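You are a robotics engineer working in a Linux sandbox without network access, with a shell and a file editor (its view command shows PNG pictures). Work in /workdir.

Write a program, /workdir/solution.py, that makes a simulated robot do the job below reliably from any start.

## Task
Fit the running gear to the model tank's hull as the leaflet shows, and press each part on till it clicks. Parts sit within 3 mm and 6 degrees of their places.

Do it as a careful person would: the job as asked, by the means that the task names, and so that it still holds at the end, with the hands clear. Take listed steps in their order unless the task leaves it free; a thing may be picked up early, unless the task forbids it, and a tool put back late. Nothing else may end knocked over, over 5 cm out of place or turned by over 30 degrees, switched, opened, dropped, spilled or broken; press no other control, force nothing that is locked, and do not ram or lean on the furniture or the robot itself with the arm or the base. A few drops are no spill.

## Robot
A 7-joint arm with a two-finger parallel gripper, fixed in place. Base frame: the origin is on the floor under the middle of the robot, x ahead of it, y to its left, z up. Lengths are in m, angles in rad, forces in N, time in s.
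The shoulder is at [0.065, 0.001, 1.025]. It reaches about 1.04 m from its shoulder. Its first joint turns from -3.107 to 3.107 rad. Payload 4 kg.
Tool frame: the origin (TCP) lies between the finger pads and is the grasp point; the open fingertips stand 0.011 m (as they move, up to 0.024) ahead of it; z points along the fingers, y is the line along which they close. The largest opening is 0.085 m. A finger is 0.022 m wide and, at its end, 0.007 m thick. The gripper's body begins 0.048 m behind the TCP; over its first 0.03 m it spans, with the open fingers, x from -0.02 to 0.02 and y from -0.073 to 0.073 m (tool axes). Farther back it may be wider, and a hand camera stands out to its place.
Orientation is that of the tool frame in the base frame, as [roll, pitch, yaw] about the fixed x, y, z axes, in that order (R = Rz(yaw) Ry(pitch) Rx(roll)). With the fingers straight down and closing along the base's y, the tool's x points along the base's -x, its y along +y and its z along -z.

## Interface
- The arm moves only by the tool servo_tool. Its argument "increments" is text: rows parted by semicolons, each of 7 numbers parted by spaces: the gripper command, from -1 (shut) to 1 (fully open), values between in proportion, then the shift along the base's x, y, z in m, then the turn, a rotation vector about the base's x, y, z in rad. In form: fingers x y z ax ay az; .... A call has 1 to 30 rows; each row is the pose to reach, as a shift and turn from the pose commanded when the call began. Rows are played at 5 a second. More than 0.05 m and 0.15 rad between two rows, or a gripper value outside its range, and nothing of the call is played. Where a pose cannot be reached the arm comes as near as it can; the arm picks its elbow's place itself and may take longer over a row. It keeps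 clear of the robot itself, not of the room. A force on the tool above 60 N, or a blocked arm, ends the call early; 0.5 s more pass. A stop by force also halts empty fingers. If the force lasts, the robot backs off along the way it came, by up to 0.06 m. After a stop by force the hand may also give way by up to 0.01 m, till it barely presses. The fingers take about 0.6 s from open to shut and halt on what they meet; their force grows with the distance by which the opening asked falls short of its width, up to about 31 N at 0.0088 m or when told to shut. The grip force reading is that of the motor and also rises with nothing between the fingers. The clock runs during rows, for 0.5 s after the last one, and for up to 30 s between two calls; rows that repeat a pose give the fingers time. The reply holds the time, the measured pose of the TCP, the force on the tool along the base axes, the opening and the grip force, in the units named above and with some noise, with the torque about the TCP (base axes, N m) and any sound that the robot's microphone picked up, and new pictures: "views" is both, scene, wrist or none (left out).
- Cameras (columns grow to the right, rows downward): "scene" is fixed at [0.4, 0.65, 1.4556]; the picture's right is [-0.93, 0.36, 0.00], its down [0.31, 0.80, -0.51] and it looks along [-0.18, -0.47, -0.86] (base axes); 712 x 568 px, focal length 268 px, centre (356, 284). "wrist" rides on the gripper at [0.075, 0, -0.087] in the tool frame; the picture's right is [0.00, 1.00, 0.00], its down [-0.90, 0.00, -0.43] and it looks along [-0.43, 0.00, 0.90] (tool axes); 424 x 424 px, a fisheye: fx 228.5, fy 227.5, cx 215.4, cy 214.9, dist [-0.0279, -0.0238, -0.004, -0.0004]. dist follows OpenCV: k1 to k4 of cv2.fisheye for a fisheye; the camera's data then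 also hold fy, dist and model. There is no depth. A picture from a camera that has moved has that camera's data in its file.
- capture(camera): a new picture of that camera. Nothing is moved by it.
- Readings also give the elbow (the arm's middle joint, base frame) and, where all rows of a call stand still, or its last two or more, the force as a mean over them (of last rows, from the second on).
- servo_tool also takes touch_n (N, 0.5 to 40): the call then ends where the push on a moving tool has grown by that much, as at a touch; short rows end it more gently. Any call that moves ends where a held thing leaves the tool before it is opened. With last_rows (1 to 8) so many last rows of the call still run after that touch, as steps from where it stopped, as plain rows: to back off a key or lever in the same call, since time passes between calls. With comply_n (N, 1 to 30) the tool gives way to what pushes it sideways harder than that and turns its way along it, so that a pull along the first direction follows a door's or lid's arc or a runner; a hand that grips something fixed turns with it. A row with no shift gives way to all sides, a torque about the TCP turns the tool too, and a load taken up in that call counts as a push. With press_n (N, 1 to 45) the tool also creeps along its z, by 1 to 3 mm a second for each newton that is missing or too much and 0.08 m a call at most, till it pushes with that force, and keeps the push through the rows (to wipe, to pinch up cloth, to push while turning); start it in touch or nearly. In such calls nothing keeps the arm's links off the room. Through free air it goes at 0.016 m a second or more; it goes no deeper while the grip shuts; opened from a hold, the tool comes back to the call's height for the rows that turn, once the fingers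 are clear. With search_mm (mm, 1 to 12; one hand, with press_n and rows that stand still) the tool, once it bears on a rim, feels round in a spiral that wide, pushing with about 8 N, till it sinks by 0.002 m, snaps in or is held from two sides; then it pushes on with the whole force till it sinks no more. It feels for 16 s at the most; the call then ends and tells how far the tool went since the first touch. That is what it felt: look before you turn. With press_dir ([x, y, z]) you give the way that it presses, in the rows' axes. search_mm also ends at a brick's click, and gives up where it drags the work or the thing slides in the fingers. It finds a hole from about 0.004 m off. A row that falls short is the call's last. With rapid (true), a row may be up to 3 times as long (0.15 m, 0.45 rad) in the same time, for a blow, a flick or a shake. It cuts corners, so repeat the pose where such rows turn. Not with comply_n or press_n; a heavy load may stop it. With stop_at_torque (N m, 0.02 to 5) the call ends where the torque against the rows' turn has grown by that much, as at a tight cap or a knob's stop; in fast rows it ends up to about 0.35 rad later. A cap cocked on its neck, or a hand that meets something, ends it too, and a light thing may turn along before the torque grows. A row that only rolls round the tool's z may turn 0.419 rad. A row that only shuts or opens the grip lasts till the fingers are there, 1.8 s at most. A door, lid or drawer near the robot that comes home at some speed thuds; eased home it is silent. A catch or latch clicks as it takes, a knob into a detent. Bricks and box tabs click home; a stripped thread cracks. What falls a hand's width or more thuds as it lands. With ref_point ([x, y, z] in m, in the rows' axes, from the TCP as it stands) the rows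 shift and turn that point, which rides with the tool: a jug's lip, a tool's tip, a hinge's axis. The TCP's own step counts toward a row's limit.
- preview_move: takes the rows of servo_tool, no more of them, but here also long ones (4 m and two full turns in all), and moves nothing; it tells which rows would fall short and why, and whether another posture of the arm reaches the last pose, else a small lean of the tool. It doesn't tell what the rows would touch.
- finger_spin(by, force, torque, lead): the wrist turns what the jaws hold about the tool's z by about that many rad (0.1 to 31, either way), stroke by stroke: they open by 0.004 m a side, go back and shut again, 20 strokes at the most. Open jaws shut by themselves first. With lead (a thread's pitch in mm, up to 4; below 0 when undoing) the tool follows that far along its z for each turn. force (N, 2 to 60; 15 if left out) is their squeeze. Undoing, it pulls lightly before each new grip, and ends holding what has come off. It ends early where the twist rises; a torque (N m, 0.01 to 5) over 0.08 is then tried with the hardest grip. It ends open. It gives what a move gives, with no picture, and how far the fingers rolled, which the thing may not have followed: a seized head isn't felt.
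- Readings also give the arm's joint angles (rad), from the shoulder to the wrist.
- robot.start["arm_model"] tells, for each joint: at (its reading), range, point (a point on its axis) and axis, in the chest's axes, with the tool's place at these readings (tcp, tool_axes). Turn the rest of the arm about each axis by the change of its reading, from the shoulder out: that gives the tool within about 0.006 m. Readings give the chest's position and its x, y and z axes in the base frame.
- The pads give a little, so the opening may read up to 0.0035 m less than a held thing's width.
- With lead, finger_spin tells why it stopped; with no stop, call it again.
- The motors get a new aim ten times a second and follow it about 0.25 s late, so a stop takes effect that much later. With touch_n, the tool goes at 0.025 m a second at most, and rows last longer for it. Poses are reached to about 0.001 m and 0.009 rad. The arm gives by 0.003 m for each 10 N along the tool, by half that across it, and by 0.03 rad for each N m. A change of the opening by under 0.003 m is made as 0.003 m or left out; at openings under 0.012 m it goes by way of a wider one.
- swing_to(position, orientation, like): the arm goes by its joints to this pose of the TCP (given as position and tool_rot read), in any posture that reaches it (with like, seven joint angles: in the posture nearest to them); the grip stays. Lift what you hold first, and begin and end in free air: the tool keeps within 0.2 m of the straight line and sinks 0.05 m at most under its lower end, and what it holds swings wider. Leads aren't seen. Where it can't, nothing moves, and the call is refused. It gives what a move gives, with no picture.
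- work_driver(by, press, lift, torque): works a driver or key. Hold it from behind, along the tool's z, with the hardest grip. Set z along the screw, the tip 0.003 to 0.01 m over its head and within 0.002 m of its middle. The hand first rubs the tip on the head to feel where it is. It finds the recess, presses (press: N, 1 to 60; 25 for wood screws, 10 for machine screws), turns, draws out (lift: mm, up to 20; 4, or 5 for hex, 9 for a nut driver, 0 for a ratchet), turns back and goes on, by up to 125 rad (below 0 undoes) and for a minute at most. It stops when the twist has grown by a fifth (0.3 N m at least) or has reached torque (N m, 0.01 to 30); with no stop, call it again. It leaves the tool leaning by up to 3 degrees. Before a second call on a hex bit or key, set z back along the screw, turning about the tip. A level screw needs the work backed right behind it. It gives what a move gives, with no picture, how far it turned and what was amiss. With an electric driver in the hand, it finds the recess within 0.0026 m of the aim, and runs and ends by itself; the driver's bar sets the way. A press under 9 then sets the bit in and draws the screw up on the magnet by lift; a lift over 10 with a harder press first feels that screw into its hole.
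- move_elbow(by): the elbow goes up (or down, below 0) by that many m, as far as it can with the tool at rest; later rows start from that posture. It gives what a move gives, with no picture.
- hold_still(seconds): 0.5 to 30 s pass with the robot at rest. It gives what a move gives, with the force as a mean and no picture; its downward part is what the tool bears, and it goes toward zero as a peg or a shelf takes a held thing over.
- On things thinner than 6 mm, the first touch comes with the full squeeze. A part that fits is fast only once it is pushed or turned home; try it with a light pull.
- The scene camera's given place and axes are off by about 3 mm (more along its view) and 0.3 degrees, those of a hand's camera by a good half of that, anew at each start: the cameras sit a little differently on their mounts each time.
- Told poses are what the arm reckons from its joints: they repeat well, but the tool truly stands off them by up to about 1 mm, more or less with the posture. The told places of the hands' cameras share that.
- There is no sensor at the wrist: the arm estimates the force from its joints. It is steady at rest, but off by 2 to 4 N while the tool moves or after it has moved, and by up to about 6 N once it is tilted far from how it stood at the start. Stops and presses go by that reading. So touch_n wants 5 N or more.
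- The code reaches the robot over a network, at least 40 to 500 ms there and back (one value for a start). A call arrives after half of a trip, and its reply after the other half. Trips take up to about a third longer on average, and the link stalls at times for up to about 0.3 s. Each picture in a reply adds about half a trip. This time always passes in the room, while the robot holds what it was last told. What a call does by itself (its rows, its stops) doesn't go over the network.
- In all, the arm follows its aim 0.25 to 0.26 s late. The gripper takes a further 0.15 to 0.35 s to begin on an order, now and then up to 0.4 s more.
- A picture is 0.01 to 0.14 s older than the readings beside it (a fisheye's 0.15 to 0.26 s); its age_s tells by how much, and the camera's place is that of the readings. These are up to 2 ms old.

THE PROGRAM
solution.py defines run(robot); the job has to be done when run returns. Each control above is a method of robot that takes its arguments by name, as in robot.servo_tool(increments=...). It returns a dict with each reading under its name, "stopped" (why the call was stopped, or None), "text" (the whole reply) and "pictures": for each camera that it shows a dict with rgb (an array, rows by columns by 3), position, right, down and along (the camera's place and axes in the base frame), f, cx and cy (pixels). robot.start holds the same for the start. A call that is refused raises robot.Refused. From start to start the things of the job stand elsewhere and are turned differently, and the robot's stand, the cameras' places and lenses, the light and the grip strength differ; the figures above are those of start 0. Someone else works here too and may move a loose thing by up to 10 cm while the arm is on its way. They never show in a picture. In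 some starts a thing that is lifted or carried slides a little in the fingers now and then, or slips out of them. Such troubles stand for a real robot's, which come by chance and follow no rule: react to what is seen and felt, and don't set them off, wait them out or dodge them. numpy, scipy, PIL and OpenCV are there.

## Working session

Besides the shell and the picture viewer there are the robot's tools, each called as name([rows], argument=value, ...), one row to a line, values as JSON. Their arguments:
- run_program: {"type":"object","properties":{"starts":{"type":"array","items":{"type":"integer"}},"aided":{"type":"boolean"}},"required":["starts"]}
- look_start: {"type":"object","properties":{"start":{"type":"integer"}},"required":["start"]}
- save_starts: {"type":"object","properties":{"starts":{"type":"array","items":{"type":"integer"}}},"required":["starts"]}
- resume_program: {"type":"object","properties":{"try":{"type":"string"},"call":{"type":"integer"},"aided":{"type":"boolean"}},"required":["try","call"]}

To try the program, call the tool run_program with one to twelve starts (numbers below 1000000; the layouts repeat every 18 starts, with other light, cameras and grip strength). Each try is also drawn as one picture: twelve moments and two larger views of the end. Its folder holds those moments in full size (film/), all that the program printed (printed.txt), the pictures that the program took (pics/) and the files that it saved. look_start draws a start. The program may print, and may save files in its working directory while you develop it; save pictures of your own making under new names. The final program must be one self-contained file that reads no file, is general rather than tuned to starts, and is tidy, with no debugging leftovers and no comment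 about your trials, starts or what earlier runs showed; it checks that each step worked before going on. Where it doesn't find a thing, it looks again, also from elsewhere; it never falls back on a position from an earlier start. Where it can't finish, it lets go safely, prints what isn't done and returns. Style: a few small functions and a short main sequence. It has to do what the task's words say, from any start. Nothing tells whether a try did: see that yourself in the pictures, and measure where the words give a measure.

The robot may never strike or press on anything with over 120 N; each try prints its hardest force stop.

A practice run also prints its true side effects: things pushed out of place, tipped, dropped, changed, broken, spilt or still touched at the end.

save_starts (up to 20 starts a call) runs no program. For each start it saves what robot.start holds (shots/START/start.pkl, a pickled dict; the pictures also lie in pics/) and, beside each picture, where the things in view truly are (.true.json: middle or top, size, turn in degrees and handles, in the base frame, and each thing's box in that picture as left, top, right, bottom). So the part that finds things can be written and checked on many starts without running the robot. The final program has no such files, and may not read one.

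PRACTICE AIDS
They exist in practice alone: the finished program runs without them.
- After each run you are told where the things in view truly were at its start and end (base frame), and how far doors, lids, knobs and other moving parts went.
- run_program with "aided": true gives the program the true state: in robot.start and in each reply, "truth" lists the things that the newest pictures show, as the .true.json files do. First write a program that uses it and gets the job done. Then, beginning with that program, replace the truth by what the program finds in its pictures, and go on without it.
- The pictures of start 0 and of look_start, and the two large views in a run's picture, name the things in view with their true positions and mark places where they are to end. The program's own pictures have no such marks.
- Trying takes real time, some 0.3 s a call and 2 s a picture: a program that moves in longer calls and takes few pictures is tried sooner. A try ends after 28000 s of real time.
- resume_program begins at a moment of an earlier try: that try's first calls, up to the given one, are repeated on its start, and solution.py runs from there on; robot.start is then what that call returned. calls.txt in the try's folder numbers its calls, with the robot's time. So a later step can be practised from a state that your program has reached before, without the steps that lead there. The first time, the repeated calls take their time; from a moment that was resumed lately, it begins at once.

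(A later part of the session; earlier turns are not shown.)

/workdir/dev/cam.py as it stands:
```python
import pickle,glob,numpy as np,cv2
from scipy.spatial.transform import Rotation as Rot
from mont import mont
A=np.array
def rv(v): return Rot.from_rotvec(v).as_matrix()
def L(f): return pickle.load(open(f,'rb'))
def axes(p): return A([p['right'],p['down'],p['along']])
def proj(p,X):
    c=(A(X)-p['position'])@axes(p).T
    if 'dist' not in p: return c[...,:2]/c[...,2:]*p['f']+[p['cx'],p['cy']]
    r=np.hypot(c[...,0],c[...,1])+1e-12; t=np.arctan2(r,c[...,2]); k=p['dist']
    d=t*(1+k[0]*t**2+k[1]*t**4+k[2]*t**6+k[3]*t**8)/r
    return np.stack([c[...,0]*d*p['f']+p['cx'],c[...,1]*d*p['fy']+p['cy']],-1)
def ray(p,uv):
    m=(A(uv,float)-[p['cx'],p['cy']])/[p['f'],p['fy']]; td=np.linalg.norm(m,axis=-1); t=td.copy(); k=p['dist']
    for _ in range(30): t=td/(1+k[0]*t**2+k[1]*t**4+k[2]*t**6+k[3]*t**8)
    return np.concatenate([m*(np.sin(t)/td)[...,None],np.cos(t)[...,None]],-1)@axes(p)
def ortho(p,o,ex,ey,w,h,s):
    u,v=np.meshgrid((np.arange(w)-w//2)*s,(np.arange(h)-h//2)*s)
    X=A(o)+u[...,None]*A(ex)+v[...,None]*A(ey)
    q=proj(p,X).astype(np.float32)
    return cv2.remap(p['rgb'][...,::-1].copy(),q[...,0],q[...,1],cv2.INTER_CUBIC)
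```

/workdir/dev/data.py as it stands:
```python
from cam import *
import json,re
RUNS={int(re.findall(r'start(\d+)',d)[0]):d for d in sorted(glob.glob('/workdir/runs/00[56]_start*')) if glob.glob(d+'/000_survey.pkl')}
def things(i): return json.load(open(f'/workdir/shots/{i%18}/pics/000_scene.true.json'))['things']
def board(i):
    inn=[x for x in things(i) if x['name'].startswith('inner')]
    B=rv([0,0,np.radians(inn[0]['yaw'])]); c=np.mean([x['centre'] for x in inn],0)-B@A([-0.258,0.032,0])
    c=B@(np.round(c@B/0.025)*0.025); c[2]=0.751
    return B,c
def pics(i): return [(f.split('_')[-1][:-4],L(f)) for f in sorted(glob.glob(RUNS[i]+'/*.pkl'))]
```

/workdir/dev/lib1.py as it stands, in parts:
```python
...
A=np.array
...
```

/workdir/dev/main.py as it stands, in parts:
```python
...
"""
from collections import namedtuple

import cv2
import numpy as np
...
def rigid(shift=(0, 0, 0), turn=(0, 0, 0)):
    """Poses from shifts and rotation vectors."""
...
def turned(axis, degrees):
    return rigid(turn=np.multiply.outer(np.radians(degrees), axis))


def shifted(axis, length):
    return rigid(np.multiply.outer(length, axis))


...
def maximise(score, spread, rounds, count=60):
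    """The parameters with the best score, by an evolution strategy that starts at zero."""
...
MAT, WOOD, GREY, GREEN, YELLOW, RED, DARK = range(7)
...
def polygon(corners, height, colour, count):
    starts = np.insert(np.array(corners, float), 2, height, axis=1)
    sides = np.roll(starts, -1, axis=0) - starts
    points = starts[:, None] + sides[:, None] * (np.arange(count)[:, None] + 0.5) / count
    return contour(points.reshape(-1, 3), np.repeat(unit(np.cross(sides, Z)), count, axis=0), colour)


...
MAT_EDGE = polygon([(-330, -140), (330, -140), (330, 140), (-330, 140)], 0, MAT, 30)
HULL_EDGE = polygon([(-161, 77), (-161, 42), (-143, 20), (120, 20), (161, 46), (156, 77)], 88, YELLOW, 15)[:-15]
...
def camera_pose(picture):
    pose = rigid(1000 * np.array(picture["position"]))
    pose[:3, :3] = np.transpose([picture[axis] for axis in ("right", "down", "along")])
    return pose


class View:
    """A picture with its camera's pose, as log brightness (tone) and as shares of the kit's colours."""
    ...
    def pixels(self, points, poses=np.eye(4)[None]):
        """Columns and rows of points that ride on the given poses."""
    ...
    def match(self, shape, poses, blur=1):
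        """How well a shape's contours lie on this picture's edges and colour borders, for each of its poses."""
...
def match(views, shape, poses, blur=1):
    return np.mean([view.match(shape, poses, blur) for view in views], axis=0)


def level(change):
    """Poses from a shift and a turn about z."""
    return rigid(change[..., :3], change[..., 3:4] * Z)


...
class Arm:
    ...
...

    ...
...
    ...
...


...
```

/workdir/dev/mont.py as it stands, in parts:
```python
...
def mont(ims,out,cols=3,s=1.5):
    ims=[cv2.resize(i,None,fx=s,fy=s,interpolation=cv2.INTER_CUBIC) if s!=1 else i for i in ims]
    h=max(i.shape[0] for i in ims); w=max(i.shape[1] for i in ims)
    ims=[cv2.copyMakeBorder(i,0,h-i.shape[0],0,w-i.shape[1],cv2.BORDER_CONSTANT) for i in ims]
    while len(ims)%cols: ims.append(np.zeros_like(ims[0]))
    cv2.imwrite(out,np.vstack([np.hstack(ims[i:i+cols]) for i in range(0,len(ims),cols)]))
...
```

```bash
    """The blue mat's rough pose in the base frame, or None if the picture does not show it."""
    view = View(picture, camera_pose(picture))
    blue = view.tone[..., 2] - view.tone[..., 0]
    step = MAT_EDGE[:, 6:9] * np.resize((3, 10, 25), (len(MAT_EDGE), 1))

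    def contrast(boards):
        inside, outside = (sample(blue, view.pixels(MAT_EDGE[:, :3] + side * step, boards)) for side in (-1, 1))
        return np.clip(inside - outside, -0.5, 0.5).mean(1)

    places = lattice(np.arange(-800, 801, 25), np.arange(-800, 801, 25), BENCH_HEIGHT)
    boards = rigid(places[abs(norm(places[:, :2], axis=1) - 550) < 250]) @ turned(Z, np.arange(0, 180, 6))[:, None]
    board = boards.reshape(-1, 4, 4)[np.argmax([contrast(row) for row in boards])]
    board = board @ level(maximise(lambda change: contrast(board @ level(change)), (12, 12, 8, 0.04), 25))
    if board[:2, 1] @ board[:2, 3] < 0:
        board = board @ turned(Z, 180)
    return board if contrast(board[None])[0] > 0.23 else None


def white_level(view):
    """The tone midway between the mat's and the table's."""
    strips = (lattice(np.arange(-200, 201, 4), y, z) for y, z in (((-110, 120), 0), ((-165, 160), -11)))
    return np.mean([np.median(sample(view.tone, view.pixels(strip))[0], axis=0) for strip in strips], axis=0)


def ruling_match(view):
    """A function that tells how well the mat's ruled lines lie on this picture's, for poses of the board."""
    light = view.tone.mean(2)
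    ridges = np.clip(light - cv2.GaussianBlur(light, (0, 0), 1.5), -0.1, 0.1)
    ridges *= ndimage.minimum_filter(view.colours[MAT] > 0.6, 7)
    lines = RULING[(sample(ridges, view.pixels(RULING))[0] != 0) & (norm(RULING - view.pose[:3, 3], axis=1) < 340)]
    return lambda boards: sample(ridges, view.pixels(lines, boards)).mean(1) if len(lines) else 0


def calibrate(views):
    """Corrections to the board's pose and to the camera's place on its mount, from views all over the board."""
    edges, rulings = np.vstack([MAT_EDGE, HULL_EDGE]), [ruling_match(view) for view in views]

    def score(change, blur, ruled):
        mounts = inv(rigid(change[:, 4:7], change[:, 7:]))
        seen = [view.pose @ mounts @ inv(view.pose) @ level(change) for view in views]
        return sum(view.match(edges, boards, blur) + (ruled and 60 * ruling(boards))
                   for view, ruling, boards in zip(views, rulings, seen))

    best = np.zeros(10)
    for board, mount, blur, ruled in ((4, 0, 3, False), (1, 1, 1, False), (1, 1, 1, True)):
        spread = np.repeat((board, board / 400, mount, mount / 400), (3, 1, 3, 3))
        best = best + maximise(lambda change: score(best + change, blur, ruled), spread, 40 if ruled else 15, 96)
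    return level(best), rigid(best[4:7], best[7:])


CELL = 2
CHART = np.dstack(np.meshgrid(np.arange(-470, 471, CELL), np.arange(-220, 321, CELL), 8, indexing="ij"))


def chart(views):
    """The colours on the bench as seen from straight above, with the tank left out."""
    total, weights = 0, 1e-6
    for view in views:
        pixels, ray = view.pixels(CHART), view.pose[:3, 3] - CHART
        clear = [beside(CHART + ray * height / ray[..., 2:], TANK) > 0 for height in (0, 40, 80, 110)]
        weight = view.open_field(pixels) * np.all(clear, axis=0) * unit(ray)[..., 2] ** 16
        total, weights = total + weight * [sample(share, pixels) for share in view.colours], weights + weight
    return total / weights


def leaflet_blocks(colours):
    """Leaning blocks that hold the white leaflet behind the board."""
    paper = ndimage.minimum_filter(colours[GREY] + colours[GREEN] > 0.6, (27, 2)) & (CHART[..., 1] > 145)
    feet = [CHART[column, paper[column].argmax()] for column in range(0, len(paper), 15) if paper[column].any()]
    return [(x, y + 200, 55, 200, 0, 260, 0.45) for x, y, _ in feet]


def blobs(colours, part):
    """Places on the chart with a patch of the part's colour and size, the clearest first."""
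    distance = CELL * np.hypot(*np.mgrid[-16:17, -16:17])
    disc, ring = distance < 0.85 * part.radius, abs(distance - part.radius - 3) < 3
    share = colours[part.colour]
    score = cv2.filter2D(share, -1, disc / disc.sum() - 1.3 * ring / ring.sum())
    peaks = (score == ndimage.maximum_filter(score, 15)) & (score > 0.25)
    peaks &= (abs(CHART[..., 0]) < 440) & (abs(CHART[..., 1] - 20) < 220)
    return list(CHART[peaks][np.argsort(-score[peaks])])


def settled(part, poses):
    """The poses raised or lowered till the part just bears on what is under it."""
    foot = rim(part.radius - 0.5, 0, part.colour)[::2, :3]
    points = apply(poses, np.vstack([part.shape[:, :3], *(foot * share for share in np.arange(0.1, 1, 0.08))]))
    near = [block for block in GROUND if beside(poses[0, :3, 3], block) < 60]
    ground = np.max([np.where(beside(points, block) < 0, block[5], -99) for block in near], axis=0)
    return shifted(Z, (ground - points[..., 2]).max(-1)) @ poses


def refine(part, views, pose, blur=1):
    """The merit and pose of the nearby resting pose that fits best. Of two that fit alike, the lower wins."""
    middle = shifted(Z, part.wall / 2)

    def posed(change):
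        return settled(part, rigid(change[:, :2] @ (X, Y)) @ pose @ middle @ rigid(turn=change[:, 2:]) @ inv(middle))

    def merit(poses):
        return match(views, part.shape, poses, blur) - 0.013 / blur * (poses @ middle)[:, 2, 3]

    spread = np.multiply((1, 1, 0.07, 0.07, 0.08), blur)
    best = posed(maximise(lambda change: merit(posed(change)), spread, 14 if blur == 1 else 7)[None])
    return merit(best)[0], best[0]


def recognise(part, views, place):
    """The pose in which the part fits best near a place."""
    tips = (0,) if part is HOUSING else (0, 90) if part is COVER else (0, 20)
    spin, tip = lattice(np.arange(0, 360, 45), tips).T
    seeds = rigid(place) @ turned(Z, spin) @ turned(Y, tip) @ shifted(Z, -part.wall / 2)
    rough = sorted((refine(part, views, seed, 2.5) for seed in seeds), key=lambda found: -found[0])
    finest = (refine(part, views, pose) for _, pose in rough[:16 if part is COVER else 4])
    return max(finest, key=lambda found: found[0])[1]


def shows(views, part, pose):
    return match(views, part.shape, pose[None])[0] > (0.35 if part is SPROCKET or part is COVER else 0.45)


# ---------------------------------------------------------------- the arm

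SHOULDER = np.array([62, 0, 1025])
UPPER_ARM, FOREARM, HAND = 421, 314, 310
NEAREST, FARTHEST = 262, 715
BENCH_HEIGHT = 750
CRUISE = 165
WIDEST = 85


def fingertip(width):
    """How far the fingertips stand ahead of the tool's origin at an opening."""
    return np.interp(width, (0, 20, 44, 60, 85), (24.8, 25, 23, 20, 11.8))


class Arm:
    """The robot, moved and read in the board's frame."""

    def __init__(self, robot):
        self.robot, self.reply, self.opening = robot, robot.start, WIDEST
        self.board, self.mount, self.white = np.eye(4), np.eye(4), 0

    @property
    def pose(self):
        turn = Rotation.from_euler("xyz", self.reply["tool_rot"]).as_rotvec()
        return inv(self.board) @ rigid(1000 * np.array(self.reply["position"]), turn)

    @property
    def width(self):
        return 1000 * self.reply["width"]

    def call(self, control, **arguments):
        try:
            self.reply = getattr(self.robot, control)(**arguments)
        except self.robot.Refused as refusal:
            raise Trouble(f"the robot refused a move: {refusal}") from refusal

    def posture(self, poses):
        """The wrist's distance from the shoulder, its bend and its roll, for tool poses with the elbow up."""
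        x, y, z, origin = np.moveaxis((self.board @ poses)[..., :3, :], -1, 0)
        wrist = origin - HAND * z - SHOULDER
        stretch, hinge = norm(wrist, axis=-1), unit(np.cross(Z, wrist))
        dip = np.arccos(np.clip((FOREARM ** 2 + stretch ** 2 - UPPER_ARM ** 2) / (2 * FOREARM * stretch), -1, 1))
        forearm = Rotation.from_rotvec(hinge * dip[..., None]).apply(unit(wrist))
        return stretch, np.arccos(np.clip(dot(forearm, z), -1, 1)), np.arctan2(dot(x, hinge), -dot(y, hinge))

    def strain(self, poses):
        """A cost for tool poses near or beyond the arm's limits."""
        stretch, bend, roll = self.posture(poses)
        beyond = np.maximum(np.maximum(NEAREST - stretch, stretch - FARTHEST + 5), 100 * (bend - 1.85))
        turning = abs(roll - self.posture(self.pose)[2])
        return 5 * np.maximum(beyond, 0) + 40 * np.maximum(abs(roll) - 2.1, 0) ** 2 + 0.1 * turning

    def above(self, pose):
        """The pose at cruising height over a pose, leant as far as the arm's reach asks for."""
        pose = shifted(Z, max(0, CRUISE - pose[2, 3])) @ pose
        outward = unit(np.cross(pose[:3, 3] - apply(inv(self.board), SHOULDER)[0], Z))
        leant = pose @ turned(outward @ pose[:3, :3], sorted(range(-40, 41), key=abs))
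        stretch = self.posture(leant)[0]
        return leant[np.argmax((NEAREST < stretch) & (stretch < FARTHEST))]

    def path(self, goal, unwind):
        """Rows to a goal. With unwind the hand rolls the way round that keeps its last joint in range."""
        start = self.pose
        axis = np.cross(start[:3, 2], goal[:3, 2])
        swing = unit(axis) * np.arctan2(norm(axis), start[:3, 2] @ goal[:3, 2])
        rest = inv(rigid(turn=swing) @ start) @ goal
        roll = np.arctan2(rest[1, 0], rest[0, 0])
        if unwind:
            joint = self.reply["joint angles"][6]
            wanted = joint + wrap(self.posture(start)[2] - joint) - self.posture(goal)[2]
            roll = wanted + wrap(roll - wanted)
        shift = goal[:3, 3] - start[:3, 3]
        count = 1 + int(max(norm(shift) / 40, (norm(swing) + abs(roll)) / 0.14))
        share = np.arange(1, count + 1)[:, None] / count
        poses = rigid(turn=share * swing) @ start @ rigid(turn=share * roll * Z)
        poses[:, :3, 3] = start[:3, 3] + share * shift
        return poses

    def play(self, poses, **options):
        start, poses = self.board @ self.pose, self.board @ np.array(poses)
        turns = Rotation.from_matrix(poses[:, :3, :3] @ start[:3, :3].T).as_rotvec()
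        rows = np.insert(np.hstack([(poses - start)[:, :3, 3] / 1000, turns]), 0, 2 * self.opening / WIDEST - 1, 1)
        text = ";".join(" ".join(f"{value:.5f}" for value in row) for row in rows)
        self.call("servo_tool", increments=text, **options)

    def move(self, goal, unwind=False, leeway=3, **options):
        for _ in range(5):
            self.play(self.path(goal, unwind)[:30], **options)
            miss = inv(goal) @ self.pose
            if norm(miss[:3, 3]) < leeway and Rotation.from_matrix(miss[:3, :3]).magnitude() < 0.04:
                return
            if self.reply["stopped"]:
                break
        raise Trouble(f"the hand fell short of its aim ({self.reply['stopped'] or 'out of reach'})")

    def rise(self):
        if self.pose[2, 3] < CRUISE - 5:
            self.move(self.above(self.pose), leeway=8)

    def travel(self, goal):
        """Go up, and across to the cruising pose over a goal."""
        self.rise()
        self.move(self.above(goal), unwind=True, leeway=8)

    def swing(self, goal):
        """Go by the joints into a plain posture with the elbow up."""
        pose = self.board @ goal
        bearing = np.arctan2(*(pose[:3, 3] - SHOULDER)[1::-1])
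        self.call("swing_to", position=(pose[:3, 3] / 1000).tolist(), like=[float(bearing), 0.25, 0, 1.4, 0, 1.5, 0],
                  orientation=Rotation.from_matrix(pose[:3, :3]).as_euler("xyz").tolist())

    def fingers(self, opening):
        self.opening = opening
        self.play([self.pose] * 2)

    def look(self):
        self.play([self.pose] * 2, views="wrist")
        return self.view(self.reply["pictures"]["wrist"])

    def view(self, picture):
        return View(picture, inv(self.board) @ camera_pose(picture) @ self.mount, self.white)


# ---------------------------------------------------------------- planning

def hand_points(*widths):
    """Points on the hand's outside in the tool's frame, with the fingers at the given openings."""
    sections = ((0, 11, 7), (8, 11, 10), (18, 11, 15), (28, 14, 23), (38, 20, 30))
    half = [lattice(np.linspace(-breadth, breadth, 5), (width / 2, width / 2 + thick), fingertip(width) - back)
            for width in widths for back, breadth, thick in sections]
    half += [lattice((-20, 0, 20), np.linspace(15, 63 + max(widths) / 8, 4), (-40, -78)),
             lattice((-62, -45, 62, 82, 102), (0, 17), (-80, -120)), lattice((60, 92), (0, 45), -150)]
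    body = [rim(46, z, DARK)[::3, :3] for z in (-85, -120, -170, -230, -300)]
    return np.float32(np.vstack([*half, np.vstack(half) * (1, -1, 1), *body]))


def overlap(poses, points, blocks):
    """How deep the hand comes into the blocks' margins, for each pose. The margins widen up from the fingertips."""
    margin = np.minimum(1 + 0.07 * (points[:, 2].max() - points[:, 2]), 6)
    placed = apply(np.float32(poses), points)
    gaps = [(np.maximum(beside(placed, block) - 1.5, placed[..., 2] - block[5]) - margin).min(1) for block in blocks]
    return np.maximum(-np.min(gaps, axis=0), 0)


def choose(arm, poses, cost, points, blocks):
    """Index of the cheapest tool pose that is within reach and clear of the blocks, or None."""
    lean = 180 - tilt(poses)
    cost = cost + arm.strain(poses) + 0.03 * lean + 10 * np.maximum(lean - 52, 0)
    order, best, least = np.argsort(cost), None, 100
    for batch in np.array_split(order, 1 + len(order) // 200):
        if cost[batch[0]] >= least:
            break
        depth = overlap(poses[batch], points, blocks)
        total = cost[batch] + np.where(depth < 2, 8 * depth, np.inf)
        if total.min() < least:
            best, least = batch[total.argmin()], total.min()
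    return best


def grips(part):
    """Tool poses in a part's frame that pinch it across its round wall, and their costs."""
    pitches = np.r_[3:15:3, 16:150:5]
    spin, pitch, slack, slide = lattice(np.arange(0, 360, 10), np.r_[0, pitches, -pitches],
                                        (0, 1, 2, 3, 4), (0, -5, 5)).T
    bite = np.interp(abs(pitch), (20, 60), (part.wall / 2 - part.bare, 5)) - slack
    poses = (shifted(Z, part.wall / 2) @ turned(Z, spin) @ turned(Y, pitch) @ turned(X, 180)
             @ shifted(X, slide) @ shifted(Z, bite - fingertip(2 * part.radius)))
    cost = 0.25 * abs(pitch) + 0.5 * slack ** 2 + 0.5 * abs(slide)
    if part is HOUSING:
        cost += np.where(abs(poses[:, :3, 1] @ LOBE) > 0.48, np.inf, 2 * abs(poses[:, :3, 1] @ LOBE))
    return poses, cost


def set_downs(part, hold, spots):
    """Tool poses that bring a held part down on one of the spots, and their costs."""
    spot, spin, lean, drop = lattice(range(len(spots)), range(0, 360, 20), range(-51, 52, 3), (0, 2, 4, 7)).T
    poses = turned(Z, spin) @ turned(Y, lean) @ turned(X, 180)
    outline = apply(poses @ hold, part.shape[::4, :3])
    poses[:, :2, 3] = spots[spot, :2] - outline[..., :2].mean(1)
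    poses[:, 2, 3] = drop - outline[..., 2].min(1)
    return poses, 0.2 * tilt(poses @ hold) + 0.6 * drop + 0.1 * spot


# ---------------------------------------------------------------- the job

class Bench:
    """What is known of the bench: the seats that are filled, where loose parts were seen, the leaflet."""

    def __init__(self):
        self.fitted, self.loose, self.leaflet = [], [], []

    def note(self, views):
        colours = chart(views)
        self.leaflet = leaflet_blocks(colours)
        wanted = {seat.part.name: seat.part for seat in SEATS[len(self.fitted):]}
        self.loose = [(part, place) for part in wanted.values() for place in blobs(colours, part)
                      if all(beside(place, block) > 0 for block in self.leaflet)]

    def forget(self, pose):
        self.loose = [(part, place) for part, place in self.loose if norm(place[:2] - pose[:2, 3]) > 24]

    def blocks(self):
        wheels = [post(place, part.radius, place[2] + part.wall) for part, place, _ in self.fitted]
        hubs = [post(place, 6, place[2] + part.height) for part, place, _ in self.fitted]
        loose = [post(place, norm(part.shape[:, :2], axis=1).max() + 3, 24) for part, place in self.loose]
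        return FIXTURE + self.leaflet + wheels + hubs + loose

    def free_spots(self, near):
        """Roomy places on the mat, the handiest first."""
        spots = lattice(np.arange(-280, 281, 10), np.arange(-110, 101, 10), 0)
        room = np.min([beside(spots, block) for block in self.blocks() if block[5] > 0], axis=0)
        room = np.minimum(np.minimum(room, 42), beside(spots, TANK) - 40)
        return spots[np.argsort(norm(spots - near, axis=1) / 100 - room)[:24:4]]


def find_board(arm):
    """Find the mat in the scene picture, or else by looking round, and look at it from above."""
    guesses = [turned(Z, bearing) @ rigid((0, 500, BENCH_HEIGHT)) for bearing in (-90, -45, -135, 0, -180)]
    for guess in (spot_mat(arm.reply["pictures"]["scene"]), *guesses):
        if guess is not None:
            arm.board = guess
            arm.swing(downward((0, -75, 350), 90))
            picture = arm.look().picture
            board = spot_mat(picture)
            if board is not None:
                arm.board = board
                arm.white = white_level(arm.view(picture))
                return
    raise Trouble("the mat is nowhere in sight")


def look_from(arm, stations):
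    """Views from cruising height, one for each x, y and heading."""
    arm.rise()
    arm.opening, views = WIDEST, []
    for x, y, heading in stations:
        arm.travel(downward((x, y, CRUISE), heading))
        views.append(arm.look())
    return views


def survey(arm, wide=False):
    xs, ys = ((-310, -130, 50, 230, 390), (120, -130)) if wide else ((-220, -40, 140, 320), (100, -90))
    return look_from(arm, [(x, ys[0], 180) for x in xs] + [(-x, ys[1], 0) for x in xs])


def take_stock(arm, bench):
    views = survey(arm)
    change, arm.mount = calibrate(views)
    arm.board = arm.board @ change
    views = [arm.view(view.picture) for view in views]
    if max(view.match(HULL_EDGE, np.eye(4)[None])[0] for view in views) < 0.25:
        raise Trouble("the hull is not on its cradle")
    bench.note(views)


def inspect(arm, place):
    """Three views of a place from different sides."""
    heading = 0 if arm.pose[0, 0] > 0 else 180
    stations = place + apply(turned(Z, heading), np.array([(35, 0, 0), (-125, 100, 0), (-125, -100, 0)]))
    low, high = -210, 135
    if abs(place[0]) < 230:
        low, high = (low, -20) if place[1] < 0 else (80, high) if place[1] > 90 else (low, high)
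    return look_from(arm, [(x, np.clip(y, low, high), heading) for x, y, _ in stations])


def locate(arm, bench, part):
    """The pose of a loose part of this kind, with the views that show it."""
    for search in range(3):
        if search:
            bench.note(survey(arm, wide=search > 1))
        for place in [place for kind, place in bench.loose if kind is part][:5]:
            views = inspect(arm, place)
            pose = recognise(part, views, place)
            if shows(views, part, pose):
                bench.forget(pose)
                return pose, views
    raise Trouble("it is nowhere in sight")


def holds(arm, part):
    return arm.opening == 0 and abs(arm.width - 2 * part.radius) < 3.5


def pick(arm, bench, part):
    """Take up a part. Gives its pose in the tool's frame."""
    pose, views = locate(arm, bench, part)
    options, cost = grips(part)
    opening = 2 * part.radius + 11
    best = choose(arm, pose @ options, cost, hand_points(2 * part.radius, opening), bench.blocks())
    if best is None:
        raise Trouble("there is no room to grip it")
    approach = pose @ options[best] @ shifted(Z, -24)
    arm.opening = opening
    arm.travel(approach)
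    arm.move(approach, touch_n=12)
    close = arm.look()
    pose = refine(part, [*views, close, close], pose)[1]
    if not shows([close], part, pose):
        raise Trouble("it has moved")
    arm.move(pose @ options[best], touch_n=8)
    arm.fingers(0)
    hold = inv(arm.pose) @ pose
    if not holds(arm, part):
        arm.fingers(opening)
        raise Trouble("the fingers missed it")
    arm.move(shifted(Z, 25) @ arm.pose)
    return shifted(Y, -hold[1, 3]) @ hold


def let_go(arm, part):
    arm.fingers(2 * part.radius + 8)
    arm.move(shifted(Z, 25) @ arm.pose)


def lay_down(arm, bench, part, hold):
    """Put a held part on the mat, as flat as the hand can."""
    poses, cost = set_downs(part, hold, bench.free_spots(arm.pose[:3, 3]))
    best = choose(arm, poses, cost, hand_points(2 * part.radius, 2 * part.radius + 8), bench.blocks())
    if best is None:
        raise Trouble("there is no room to put it down")
    arm.travel(poses[best])
    arm.move(poses[best], leeway=6, touch_n=8)
    let_go(arm, part)
    bench.loose.insert(0, (part, (poses[best] @ hold)[:3, 3]))


def seating(arm, bench, seat, hold):
    """The tool's pose that puts a held part on its seat, or None if it needs a better grip."""
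    part = seat.part
    poses = rigid(seat.place) @ turned(Z, np.arange(0, 1 if part is HOUSING else 360, 5)) @ inv(hold)
    points = hand_points(2 * part.radius, 2 * part.radius + 8)
    best = choose(arm, poses, 3 * abs(poses[:, 1, 0]), points, bench.blocks())
    return None if best is None or tilt(hold) < 166 else poses[best]


def press_on(arm, seat, goal):
    """Feel a held part onto its pin and press till it clicks."""
    arm.travel(goal)
    arm.move(shifted(Z, seat.pin + 12) @ goal)
    arm.look()
    arm.move(shifted(Z, seat.pin + 3) @ goal, touch_n=8)
    arm.play([arm.pose] * 10, press_n=28, search_mm=4, press_dir=[0, 0, -1])
    return "snap" in str(arm.reply.get("heard"))


def fit(arm, bench, seat):
    part = seat.part
    for _ in range(5):
        try:
            hold = pick(arm, bench, part)
            goal = seating(arm, bench, seat, hold)
            if goal is not None and press_on(arm, seat, goal):
                let_go(arm, part)
                bench.fitted.append(seat)
                return
            lay_down(arm, bench, part, hold)
        except Trouble as trouble:
            print(f"{part.name}: {trouble}")
            if holds(arm, part):
                lay_down(arm, bench, part, hold)
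            else:
                bench.loose = []
    raise Trouble(f"the {part.name} would not go on")


def run(robot):
    arm, bench = Arm(robot), Bench()
    try:
        find_board(arm)
        take_stock(arm, bench)
        for seat in SEATS:
            fit(arm, bench, seat)
    except Trouble as trouble:
        print(f"Stopped: {trouble}. Not fitted:", ", ".join(seat.part.name for seat in SEATS[len(bench.fitted):]))
    arm.rise()
E
cat > /tmp/c.py <<'E'
import sys;sys.path.insert(0,'dev')
from data import *
from main import *
import time
from multiprocessing import Pool
cv2.setNumThreads(1)
cal=L('dev/cal_grid.pkl')
def job(i):
    b,m,wh,T=cal[i]; rng=np.random.default_rng(i); T0=T@level(rng.normal(size=4)*(3,3,4,.008))
    P=[p for t,p in pics(i) if t=='survey']; P=[P[k] for k in (0,1,2,4,7,8,10,11)]
    V=[View(p,inv(T0)@camera_pose(p),wh) for p in P]; t=time.time()
    c,mm=calibrate(V); e=inv(T)@T0@c; t=time.time()-t
    V=[View(p,inv(T0@c)@camera_pose(p)@mm,wh) for p in P]
    B=Bench(); B.note(V)
    return '%d %s %s %.1fs hull %.2f leaf %d '%(i,e[:3,3].round(1),(mm-m)[:3,3].round(1),t,max(v.match(HULL_EDGE,np.eye(4)[None])[0] for v in V),len(B.leaflet))+' '.join('%s(%d,%d)'%(p.name[:3],*x[:2]) for p,x in B.loose if p is not INNER)
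for s in Pool(2).map(job,RUNS): print(s)
E
OMP_NUM_THREADS=1 python /tmp/c.py
```

```text
11 [-0.4 -0.2 -1.3] [-0.2 -0.8  0.8] 3.7s hull 0.54 leaf 12 out(232,100) out(216,18) out(346,-64) out(346,144) out(142,-176) idl(-260,-126) idl(296,-198) idl(-88,-190) idl(206,-194) idl(66,-50) idl(-22,-192) idl(168,-198) fin(268,-86) dri(-260,-126) dri(72,-58) dri(300,-196) dri(-86,-196) dri(208,-196) spr(142,-182) spr(340,154) spr(352,134) spr(350,-54)
14 [ 1.1 -0.4  2.7] [ 0.1  0.8 -1.9] 3.8s hull 0.51 leaf 12 out(304,104) out(222,-78) out(306,-108) out(88,156) out(-110,-150) idl(-166,-102) idl(306,-198) idl(-68,-198) idl(152,-150) idl(208,-196) idl(-182,-196) idl(80,206) fin(-36,-134) dri(146,-150) dri(-166,-102) dri(-72,-196) dri(312,-196) dri(214,-194) dri(-184,-194) spr(-102,-148) spr(100,154) spr(78,158) spr(294,108) spr(314,100) spr(36,-180)
7 [ 0.3  1.1 -1.4] [-0.2 -0.1 -0.4] 3.9s hull 0.59 leaf 12 out(214,-92) out(302,-58) out(206,132) out(120,-154) idl(-38,-196) idl(-200,-118) idl(-114,-198) idl(-110,-144) idl(184,-196) idl(286,-196) idl(108,-192) idl(-226,-196) idl(-126,190) fin(38,-144) dri(-106,-144) dri(-200,-120) dri(-40,-196) dri(182,-196) dri(-114,-196) dri(280,-194) dri(-224,-196) spr(-98,-74) spr(132,-160) spr(110,-152) spr(48,-80)
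1 [ 0.5  0.9 -3.5] [ 0.2 -1.7  3.1] 3.5s hull 0.48 leaf 12 out(196,-94) out(292,-94) out(298,132) out(220,98) idl(-296,150) idl(-94,-198) idl(282,-196) idl(190,-194) idl(-202,-198) idl(26,-110) fin(-250,-132) dri(-296,148) dri(28,-118) dri(-96,-196) dri(286,-196) dri(180,-194) dri(-206,-196) spr(234,-34) spr(230,102)
10 [ 0.7  0.1 -1.6] [-0.  -1.2  1.6] 3.5s hull 0.53 leaf 11 out(186,-106) out(300,22) out(340,158) out(220,152) idl(-184,-134) idl(130,-198) idl(-28,-194) idl(-94,-198) idl(310,-198) idl(12,-100) idl(218,-198) idl(-210,-198) idl(-132,214) fin(-252,-96) dri(-184,-134) dri(12,-108) dri(132,-196) dri(306,-198) dri(-26,-196) dri(208,-198) dri(-202,-198) spr(188,-6) spr(230,154) spr(210,150) spr(348,152) spr(330,164) spr(308,30)
12 [ 0.1 -0.1 -5.9] [-0.  -2.8  4.2] 3.6s hull 0.50 leaf 13 out(150,-54) out(348,-8) out(234,164) out(60,-158) idl(-114,-136) idl(174,-198) idl(-34,-192) idl(-112,-196) idl(236,-74) idl(238,-92) idl(270,-198) idl(-226,-194) fin(-254,-120) dri(-114,-136) dri(236,-84) dri(178,-196) dri(-110,-196) dri(278,-194) spr(204,14) spr(346,2)
13 [-0.4  0.3 -3.5] [ 0.2 -1.9  3.4] 3.5s hull 0.49 leaf 13 out(324,82) out(168,-138) out(18,-98) out(94,158) idl(-220,-144) idl(-28,-196) idl(-102,-198) idl(116,-194) idl(296,-196) idl(198,-196) idl(268,-68) idl(270,-84) idl(-218,-196) fin(-106,-148) dri(268,-76) dri(-220,-144) dri(-30,-196) dri(-102,-196) dri(292,-194) dri(112,-192) dri(-214,-196) dri(194,-194) spr(218,42) spr(84,160) spr(104,154) spr(6,-176) spr(20,-108)
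15 [ 0.5  0.8 -3.4] [-0.2 -1.1  1.7] 3.8s hull 0.55 leaf 12 out(150,-138) out(348,66) out(346,-30) out(210,110) idl(48,-86) idl(118,-198) idl(-26,-196) idl(-104,-198) idl(298,-198) idl(202,-198) idl(258,-110) idl(-200,194) idl(-220,-198) fin(-250,-106) dri(48,-86) dri(258,-118) dri(120,-196) dri(-102,-198) dri(-32,-196) spr(192,-30) spr(344,-42) spr(344,-20) spr(350,56) spr(344,78)
16 [-0.4 -0.3 -2.5] [ 0.2 -0.9  1.3] 4.0s hull 0.50 leaf 13 out(78,-78) out(246,-124) out(224,26) out(126,160) idl(-334,-74) idl(-36,-196) idl(-114,-196) idl(184,-196) idl(286,-196) idl(-228,-196) idl(106,-194) idl(-108,-114) fin(-208,-90) dri(-108,-122) dri(-334,-74) dri(-42,-196) dri(-114,-196) dri(182,-196) dri(-224,-196) dri(280,-194) spr(188,-126) spr(138,158) spr(116,164) spr(4,-180)
2 [ 1.9 -0.3 -3. ] [-0.3 -1.3  2.8] 3.6s hull 0.54 leaf 12 out(326,76) out(300,138) out(296,-4) out(214,136) idl(-80,-74) idl(198,-148) idl(106,-198) idl(-40,-198) idl(286,-196) idl(-120,-196) idl(14,-192) idl(-234,-196) idl(-246,212) idl(186,-196) fin(-288,-90) dri(204,-148) dri(-80,-74) dri(106,-198) spr(292,-98) spr(332,66)
3 [ 1.6  0.  -3.6] [-0.5 -1.3  1.7] 3.9s hull 0.56 leaf 11 out(312,134) out(218,70) out(66,-134) out(342,-88) idl(-304,138) idl(-110,-198) idl(174,-198) idl(-216,-198) idl(-106,-126) idl(-124,-124) idl(270,-198) fin(2,-58) dri(-304,138) dri(-116,-124) dri(-112,-198) dri(180,-196) dri(-220,-196) dri(276,-196) spr(318,28) spr(336,-98)
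4 [-0.   0.1 -1.7] [ 0.2 -1.   1.1] 3.4s hull 0.52 leaf 12 out(326,8) out(216,70) out(342,-88) out(26,-60) out(-42,-140) idl(134,-144) idl(-112,-196) idl(170,-198) idl(-216,-198) idl(224,-90) idl(282,-192) idl(192,222) fin(-186,-102) dri(220,-96) dri(134,-144) dri(-112,-196) dri(174,-198) dri(-220,-196) dri(278,-194) spr(-38,-138) spr(34,-60) spr(16,-58) spr(340,-100) spr(344,-78) spr(-88,-188)
5 [ 0.6  0.4 -1.9] [-0.  -0.8  1.5] 4.0s hull 0.53 leaf 10 out(310,-114) out(220,-94) out(346,84) out(164,156) idl(-312,-70) idl(-112,-198) idl(174,-196) idl(-216,-198) idl(48,-76) idl(42,-92) idl(286,208) idl(170,138) idl(282,-192) fin(144,-66) dri(-312,-70) dri(46,-84) dri(-112,-196) dri(176,-194) dri(-222,-196) dri(278,-194) spr(288,-52) spr(174,156) spr(154,156) spr(342,94) spr(352,74)
9 [ 1.  -0.6  0.1] [ 0.3 -0.5  0.2] 3.7s hull 0.55 leaf 13 out(188,-130) out(314,-34) out(228,-54) out(192,78) idl(-102,-110) idl(84,-142) idl(290,-190) idl(-76,-192) idl(198,-190) fin(-190,-148) dri(90,-144) dri(-102,-110) dri(292,-192) dri(-74,-188) spr(-44,-50) spr(36,-176) spr(196,88) spr(184,70)
```

```bash
cd /workdir && python - <<'E'
s=open('dev/main.py').read()
a=s.index('    edges, rulings ='); b=s.index('CELL = 2')
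s=s[:a]+'''    edges = np.vstack([MAT_EDGE, HULL_EDGE])

    def improve(start, measures, board, mount, rounds):
        def score(change):
            boards, mounts = level(change), inv(rigid(change[:, 4:7], change[:, 7:]))
            return sum(measure(view.pose @ mounts @ inv(view.pose) @ boards) for view, measure in zip(views, measures))

        spread = np.repeat((board, board / 400, mount, mount / 400), (3, 1, 3, 3))
        return start + maximise(lambda change: score(start + change), spread, rounds, 96)

    best = improve(np.zeros(10), [partial(view.match, edges, blur=2) for view in views], 4, 0, 20)
    for _ in range(2):
        best = improve(best, [ruling_match(view) for view in views], 1, 1, 35)
    return level(best), rigid(best[4:7], best[7:])


'''+s[b:]
s=s.replace('from collections import namedtuple\n','from collections import namedtuple\nfrom functools import partial\n')
s=s.replace('(abs(CHART[..., 1] - 20) < 220)','(CHART[..., 1] > -188) & (CHART[..., 1] < 240)')
open('dev/main.py','w').write(s)
E
OMP_NUM_THREADS=1 python /tmp/c.py | cut -c1-60
```

```text
11 [-0.4 -0.2 -0.1] [-0.1  0.1  0.2] 3.8s hull 0.52 leaf 12 
14 [ 1.1 -0.4  7.3] [ 0.6  3.  -5.6] 3.8s hull 0.49 leaf 12 
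7 [ 0.3  1.1 -1.3] [-0.   0.2 -0.2] 4.2s hull 0.57 leaf 12 o
1 [ 0.5  0.9 -1.3] [ 0.5 -0.4  1.5] 3.6s hull 0.45 leaf 12 o
10 [0.7 0.1 0.3] [0.2 0.  0.3] 4.1s hull 0.50 leaf 12 out(18
12 [ 0.2 -0.1 -4.3] [ 0.2 -1.7  3.5] 3.7s hull 0.48 leaf 13 
13 [-0.4  0.3 -0.6] [ 0.4 -0.2  1.3] 4.4s hull 0.47 leaf 13 
15 [ 0.5  0.8 -1.7] [0.2 0.1 0.9] 3.7s hull 0.51 leaf 12 out
16 [-0.4 -0.3 -1.9] [ 0.4 -0.2  1.1] 4.1s hull 0.49 leaf 13 
2 [ 1.9 -0.3 -2.5] [-0.1 -0.8  2.9] 4.0s hull 0.53 leaf 12 o
3 [ 1.6 -0.  -3.1] [-0.2 -0.8  1.6] 4.0s hull 0.56 leaf 11 o
4 [-0.   0.1 -1.9] [ 0.4 -0.8  1.6] 3.9s hull 0.48 leaf 12 o
5 [ 0.6  0.4 -1.7] [-0.  -0.6  1.5] 3.7s hull 0.53 leaf 10 o
9 [ 1.1 -0.6 -0.6] [ 0.6 -0.5  1.2] 3.7s hull 0.53 leaf 13 o
```

```bash
cd /workdir && cat > /tmp/c2.py <<'E'
import sys;sys.path.insert(0,'dev')
from data import *
from main import *
from multiprocessing import Pool
cv2.setNumThreads(1)
cal=L('dev/cal_grid.pkl')
def pad(half=42.65,tip=11.8):
    p=polygon([(-11,tip-25),(11,tip-25),(11,tip),(-11,tip)],-half,DARK,15)[30:]
    return p
PAD=pad()
SIDES=[turned(X,90), np.diag([1,-1,1,1.])@turned(X,90)]
def job(i):
    b,m,wh,T=cal[i]
    P=[p for t,p in pics(i) if t=='survey']; P=[P[k] for k in (0,1,2,4,7,8,10,11)]
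    dz=(inv(T)@b)[2,3]; V=[]
    for p in P:
        tool=rigid(p['tcp']*1000); tool[:3,:3]=p['R']
        V.append(View(p,shifted(Z,dz)@inv(tool)@camera_pose(p)@m,wh))
    r=[maximise(lambda x:match(V,PAD,rigid(x)@S),A([0,1,1.]),15) for S in SIDES]
    r3=maximise(lambda x:sum(match(V,PAD,rigid(x)@S) for S in SIDES),A([1,1,1.]),25)
    im=cv2.resize(P[5]['rgb'][230:320,100:330,::-1].copy(),None,fx=4,fy=4,interpolation=cv2.INTER_CUBIC); im=(255*(im/255)**.6).astype(np.uint8)
    for S in SIDES:
        u=V[5].pixels(PAD[:,:3],(rigid(r3)@S)[None])
        for x,y in zip(u[0][0],u[1][0]): cv2.circle(im,(int((x-99.5)*4),int((y-229.5)*4)),1,(0,255,0),-1)
    return i,r,r3,np.mean([p['width'] for p in P]),im,np.std([v.pose[:3,3] for v in V],0)
R=Pool(2).map(job,RUNS)
for i,r,r3,w,_,sd in R: print(i,r[0].round(2),r[1].round(2),r3.round(2),round(w,4),sd.round(2))
print(np.mean([r[2] for r in R],0),np.std([r[2] for r in R],0))
mont([r[4] for r in R[:4]],'v/a.png',2,1)
E
OMP_NUM_THREADS=1 python /tmp/c2.py
```

```text
11 [-0.    1.18 -1.5 ] [ 0.    0.45 -2.08] [ 0.7   0.77 -2.54] 0.0852 [0.8  0.13 0.2 ]
14 [ 0.    0.99 -2.27] [-0.    0.33 -1.92] [ 0.57  0.73 -2.79] 0.0852 [0.75 0.3  0.17]
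7 [ 0.    0.8  -2.88] [-0.    1.27 -4.21] [-0.29  0.84 -2.93] 0.0853 [0.65 0.64 0.15]
1 [ 0.    0.86 -2.13] [-0.    0.4  -1.88] [ 0.35  0.67 -2.5 ] 0.0853 [0.81 0.41 0.23]
10 [-0.    0.77 -2.47] [-0.    0.36 -2.4 ] [ 0.34  0.58 -2.92] 0.0853 [0.82 0.32 0.15]
12 [-0.    1.39 -2.14] [-0.    0.46 -2.24] [ 0.83  0.93 -3.28] 0.0852 [0.63 0.25 0.13]
13 [ 0.    0.72 -2.13] [-0.    0.29 -2.02] [ 0.33  0.52 -2.56] 0.0853 [0.79 0.18 0.17]
15 [ 0.    0.43 -2.43] [-0.    0.16 -2.51] [-0.09  0.28 -2.99] 0.0851 [0.19 0.87 0.16]
16 [-0.    1.04 -2.02] [-0.    0.44 -2.55] [ 0.51  0.7  -3.01] 0.0853 [0.67 0.54 0.12]
2 [-0.    0.98 -1.31] [-0.    0.08 -1.19] [ 0.77  0.53 -2.35] 0.0853 [0.54 0.4  0.13]
3 [-0.    0.62 -3.49] [-0.    0.24 -2.54] [ 0.2   0.53 -3.55] 0.0851 [0.82 0.21 0.09]
4 [-0.    0.52 -2.67] [-0.    0.56 -2.58] [-0.12  0.54 -2.52] 0.0852 [0.26 0.74 0.18]
5 [ 0.    0.79 -2.28] [ 0.    0.43 -2.14] [ 0.28  0.63 -2.65] 0.0852 [0.58 0.68 0.19]
9 [-0.    0.76 -1.3 ] [-0.   -0.12 -1.2 ] [ 0.81  0.31 -2.22] 0.0853 [0.63 0.36 0.21]
[ 0.37020711  0.61221919 -2.77270043] [0.34573938 0.17536855 0.35328935]
```

View /workdir/v/a.png

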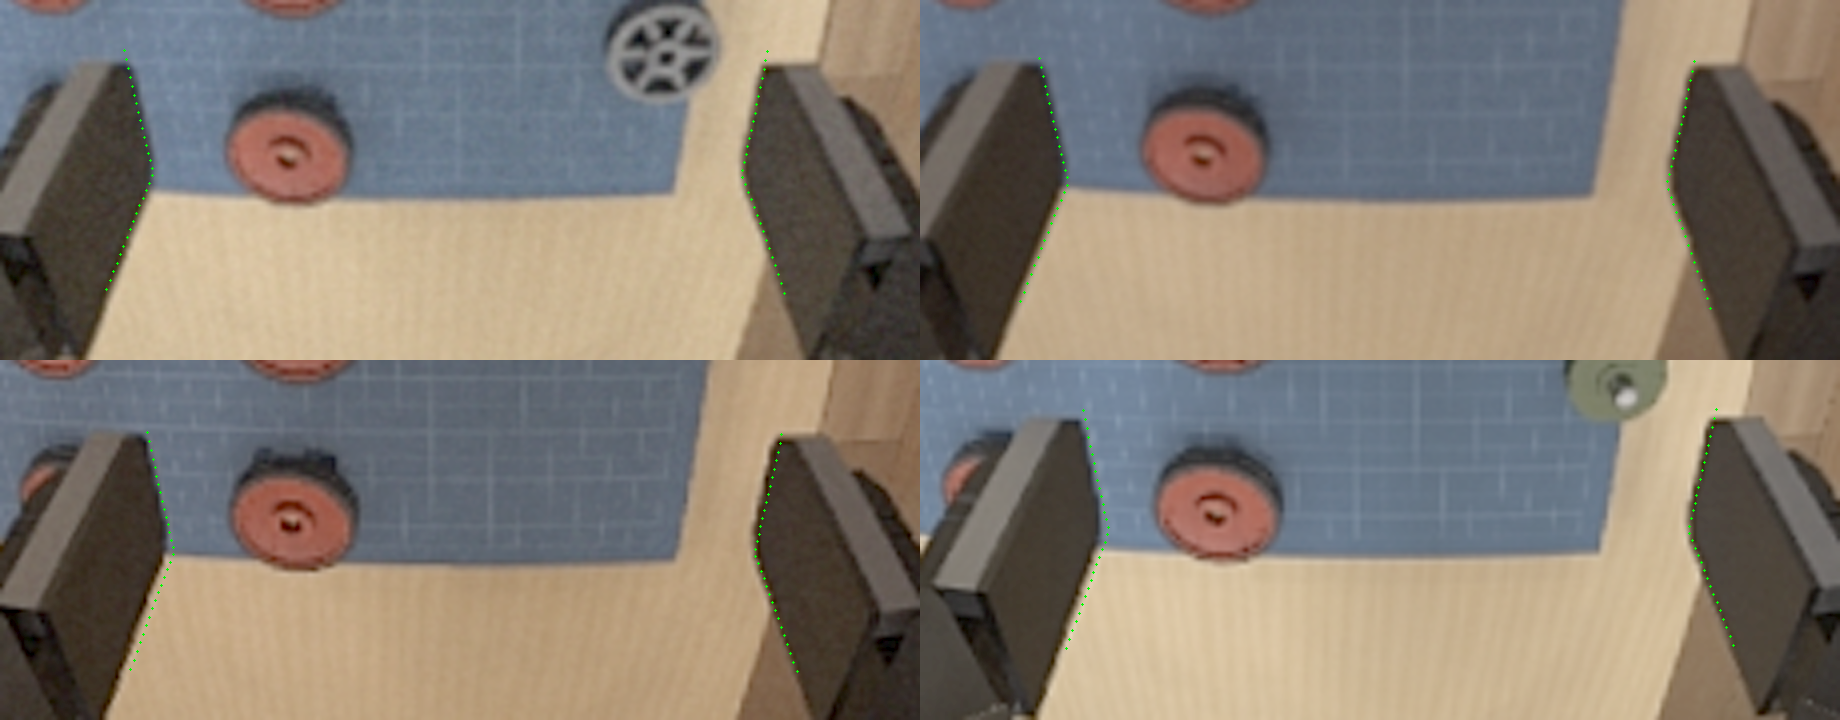

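```bash
cd /workdir && cat > /tmp/c3.py <<'E'
import sys;sys.path.insert(0,'dev')
from data import *
from main import *
np.set_printoptions(suppress=True,precision=2)
for i in (11,4):
  for t,p in pics(i)[:14]:
    tool=rigid(p['tcp']*1000); tool[:3,:3]=p['R']; c=camera_pose(p)
    print(i,p['tcp']*1000,(inv(tool)@c)[:3,3],c[:3,3]-(tool@[75,0,-87,1])[:3],np.degrees(Rotation.from_matrix((inv(tool)@c)[:3,:3]).as_rotvec()),p['age_s'],p['position'])
print({k:v for k,v in p.items() if k not in('rgb','truth')})
E
python /tmp/c3.py
```

```text
11 [ 576.1 -151.9  911.1] [ 75.89   0.19 -88.32] [0.76 0.49 1.33] [-19.95 -20.13  88.39] 0.227 [ 0.63 -0.1   1.  ]
11 [ 477.1 -251.5  911.4] [ 76.05   0.04 -87.85] [0.77 0.71 0.85] [-19.99 -20.13  88.36] 0.205 [ 0.53 -0.2   1.  ]
11 [ 378.4 -350.4  910.9] [ 75.7    0.04 -88.15] [0.52 0.47 1.15] [-19.98 -20.1   88.38] 0.207 [ 0.43 -0.3   1.  ]
11 [ 279.1 -448.6  910.4] [ 75.98   0.18 -88.05] [0.82 0.57 1.05] [-19.98 -20.1   88.41] 0.218 [ 0.33 -0.39  1.  ]
11 [ 180.8 -548.2  911. ] [ 75.98   0.05 -88.25] [0.73 0.65 1.25] [-20.03 -20.1   88.38] 0.216 [ 0.23 -0.49  1.  ]
11 [ 364.4 -364.3  911.4] [ 75.2   -0.41 -88.05] [0.44 0.15 1.05] [-20.11 -20.    88.43] 0.219 [ 0.42 -0.42  1.  ]
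11 [ 477.6 -251.1  910.6] [ 75.74  -0.55 -87.81] [0.65 0.14 1.03] [-20.06 -20.06  88.38] 0.211 [ 0.5  -0.28  1.02]
11 [597.6  10.2 911.4] [ 74.39  -0.19 -88.  ] [0.57 0.3  1.  ] [-20.02 -19.88  88.46] 0.21 [ 0.55 -0.04  1.  ]
11 [491.1 -95.6 910.8] [ 74.35   0.07 -87.65] [0.41 0.5  0.65] [-19.99 -19.96  88.38] 0.222 [ 0.44 -0.15  1.  ]
11 [ 385.7 -201.7  911.2] [ 74.67  -0.02 -88.2 ] [0.24 0.22 1.2 ] [-20.02 -19.86  88.49] 0.2 [ 0.33 -0.26  1.  ]
11 [ 279.1 -307.5  911. ] [ 74.14  -0.21 -87.95] [0.76 0.45 0.95] [-19.96 -19.83  88.41] 0.202 [ 0.23 -0.36  1.  ]
11 [ 188.  -399.9  910.5] [ 74.44  -0.14 -88.07] [0.49 0.3  1.08] [-20.03 -19.88  88.48] 0.226 [ 0.14 -0.45  1.  ]
11 [ 115.8 -465.2  911.2] [ 74.14  -0.14 -88.15] [0.71 0.51 1.15] [-19.99 -19.89  88.42] 0.204 [ 0.06 -0.52  1.  ]
11 [ 116.2 -464.5  804. ] [ 74.35  -0.07 -88.05] [0.51 0.41 1.05] [-20.   -19.89  88.42] 0.216 [ 0.06 -0.52  0.89]
4 [221.6 506.  910.5] [ 75.43   0.62 -88.08] [0.13 0.75 1.08] [-19.91 -20.04  88.38] 0.165 [0.17 0.56 1.  ]
4 [322.  406.3 911.4] [ 75.18   0.61 -88.12] [0.3  0.55 1.13] [-19.86 -20.08  88.46] 0.18 [0.27 0.46 1.  ]
4 [420.9 308.1 910.9] [ 75.16   0.92 -87.8 ] [0.54 0.77 0.8 ] [-19.82 -20.09  88.47] 0.172 [0.37 0.36 1.  ]
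4 [519.4 208.2 910.8] [ 75.2    0.61 -88.35] [0.29 0.58 1.35] [-19.76 -20.06  88.45] 0.188 [0.47 0.26 1.  ]
4 [618.2 109.7 910.9] [ 75.31   0.82 -87.9 ] [0.37 0.8  0.9 ] [-19.84 -20.14  88.47] 0.19 [0.57 0.16 1.  ]
4 [435.4 293.6 911.6] [ 75.87  -0.16 -87.8 ] [0.5  0.73 0.8 ] [-20.05 -20.18  88.42] 0.175 [0.49 0.35 1.  ]
4 [321.9 407.  911.5] [ 75.55  -0.56 -87.56] [-0.19  0.6   0.73] [-20.07 -20.09  88.4 ] 0.19 [0.35 0.43 1.02]
4 [ 59.8 526.3 910. ] [ 74.88  -0.72 -88.3 ] [0.42 0.59 1.3 ] [-20.11 -19.89  88.46] 0.181 [0.11 0.47 1.  ]
4 [166.  421.2 911.4] [ 74.71  -0.78 -88.35] [0.35 0.77 1.35] [-20.12 -19.9   88.45] 0.173 [0.22 0.37 1.  ]
4 [272.7 314.  911.2] [ 74.94  -0.18 -88.08] [0.09 0.18 1.08] [-20.1  -19.97  88.41] 0.188 [0.33 0.26 1.  ]
4 [377.9 209.3 910.5] [ 74.67  -0.66 -88.  ] [0.24 0.7  1.  ] [-20.06 -19.93  88.49] 0.17 [0.43 0.16 1.  ]
4 [470.5 116.6 911. ] [ 74.99  -0.76 -88.15] [0.53 0.54 1.15] [-20.08 -19.97  88.49] 0.163 [0.52 0.06 1.  ]
4 [513.   32.8 910.8] [ 74.6   -0.59 -88.1 ] [0.13 0.7  1.1 ] [-20.04 -19.91  88.46] 0.169 [ 0.57 -0.02  1.  ]
4 [514.4  33.4 806.4] [ 74.76  -0.76 -88.23] [0.36 0.71 1.23] [-20.06 -19.88  88.43] 0.172 [ 0.57 -0.02  0.9 ]
{'position': array([ 0.57, -0.02,  0.9 ]), 'right': array([-0.71, -0.7 ,  0.  ]), 'down': array([-0.64,  0.64,  0.43]), 'along': array([-0.3 ,  0.3 , -0.91]), 'f': 228.5, 'cx': 215.4, 'cy': 214.9, 'fy': 227.5, 'dist': array([-0.03, -0.02, -0.  , -0.  ]), 'model': 'fisheye', 'age_s': 0.172, 'tcp': array([0.51, 0.03, 0.81]), 'R': array([[ 0.7 , -0.71,  0.  ],
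       [-0.71, -0.7 , -0.  ],
       [ 0.  , -0.  , -1.  ]]), 'width': 0.0852, 'q': [0.37, 0.681, 0.449, 1.817, -0.415, 0.731, -0.487]}
```

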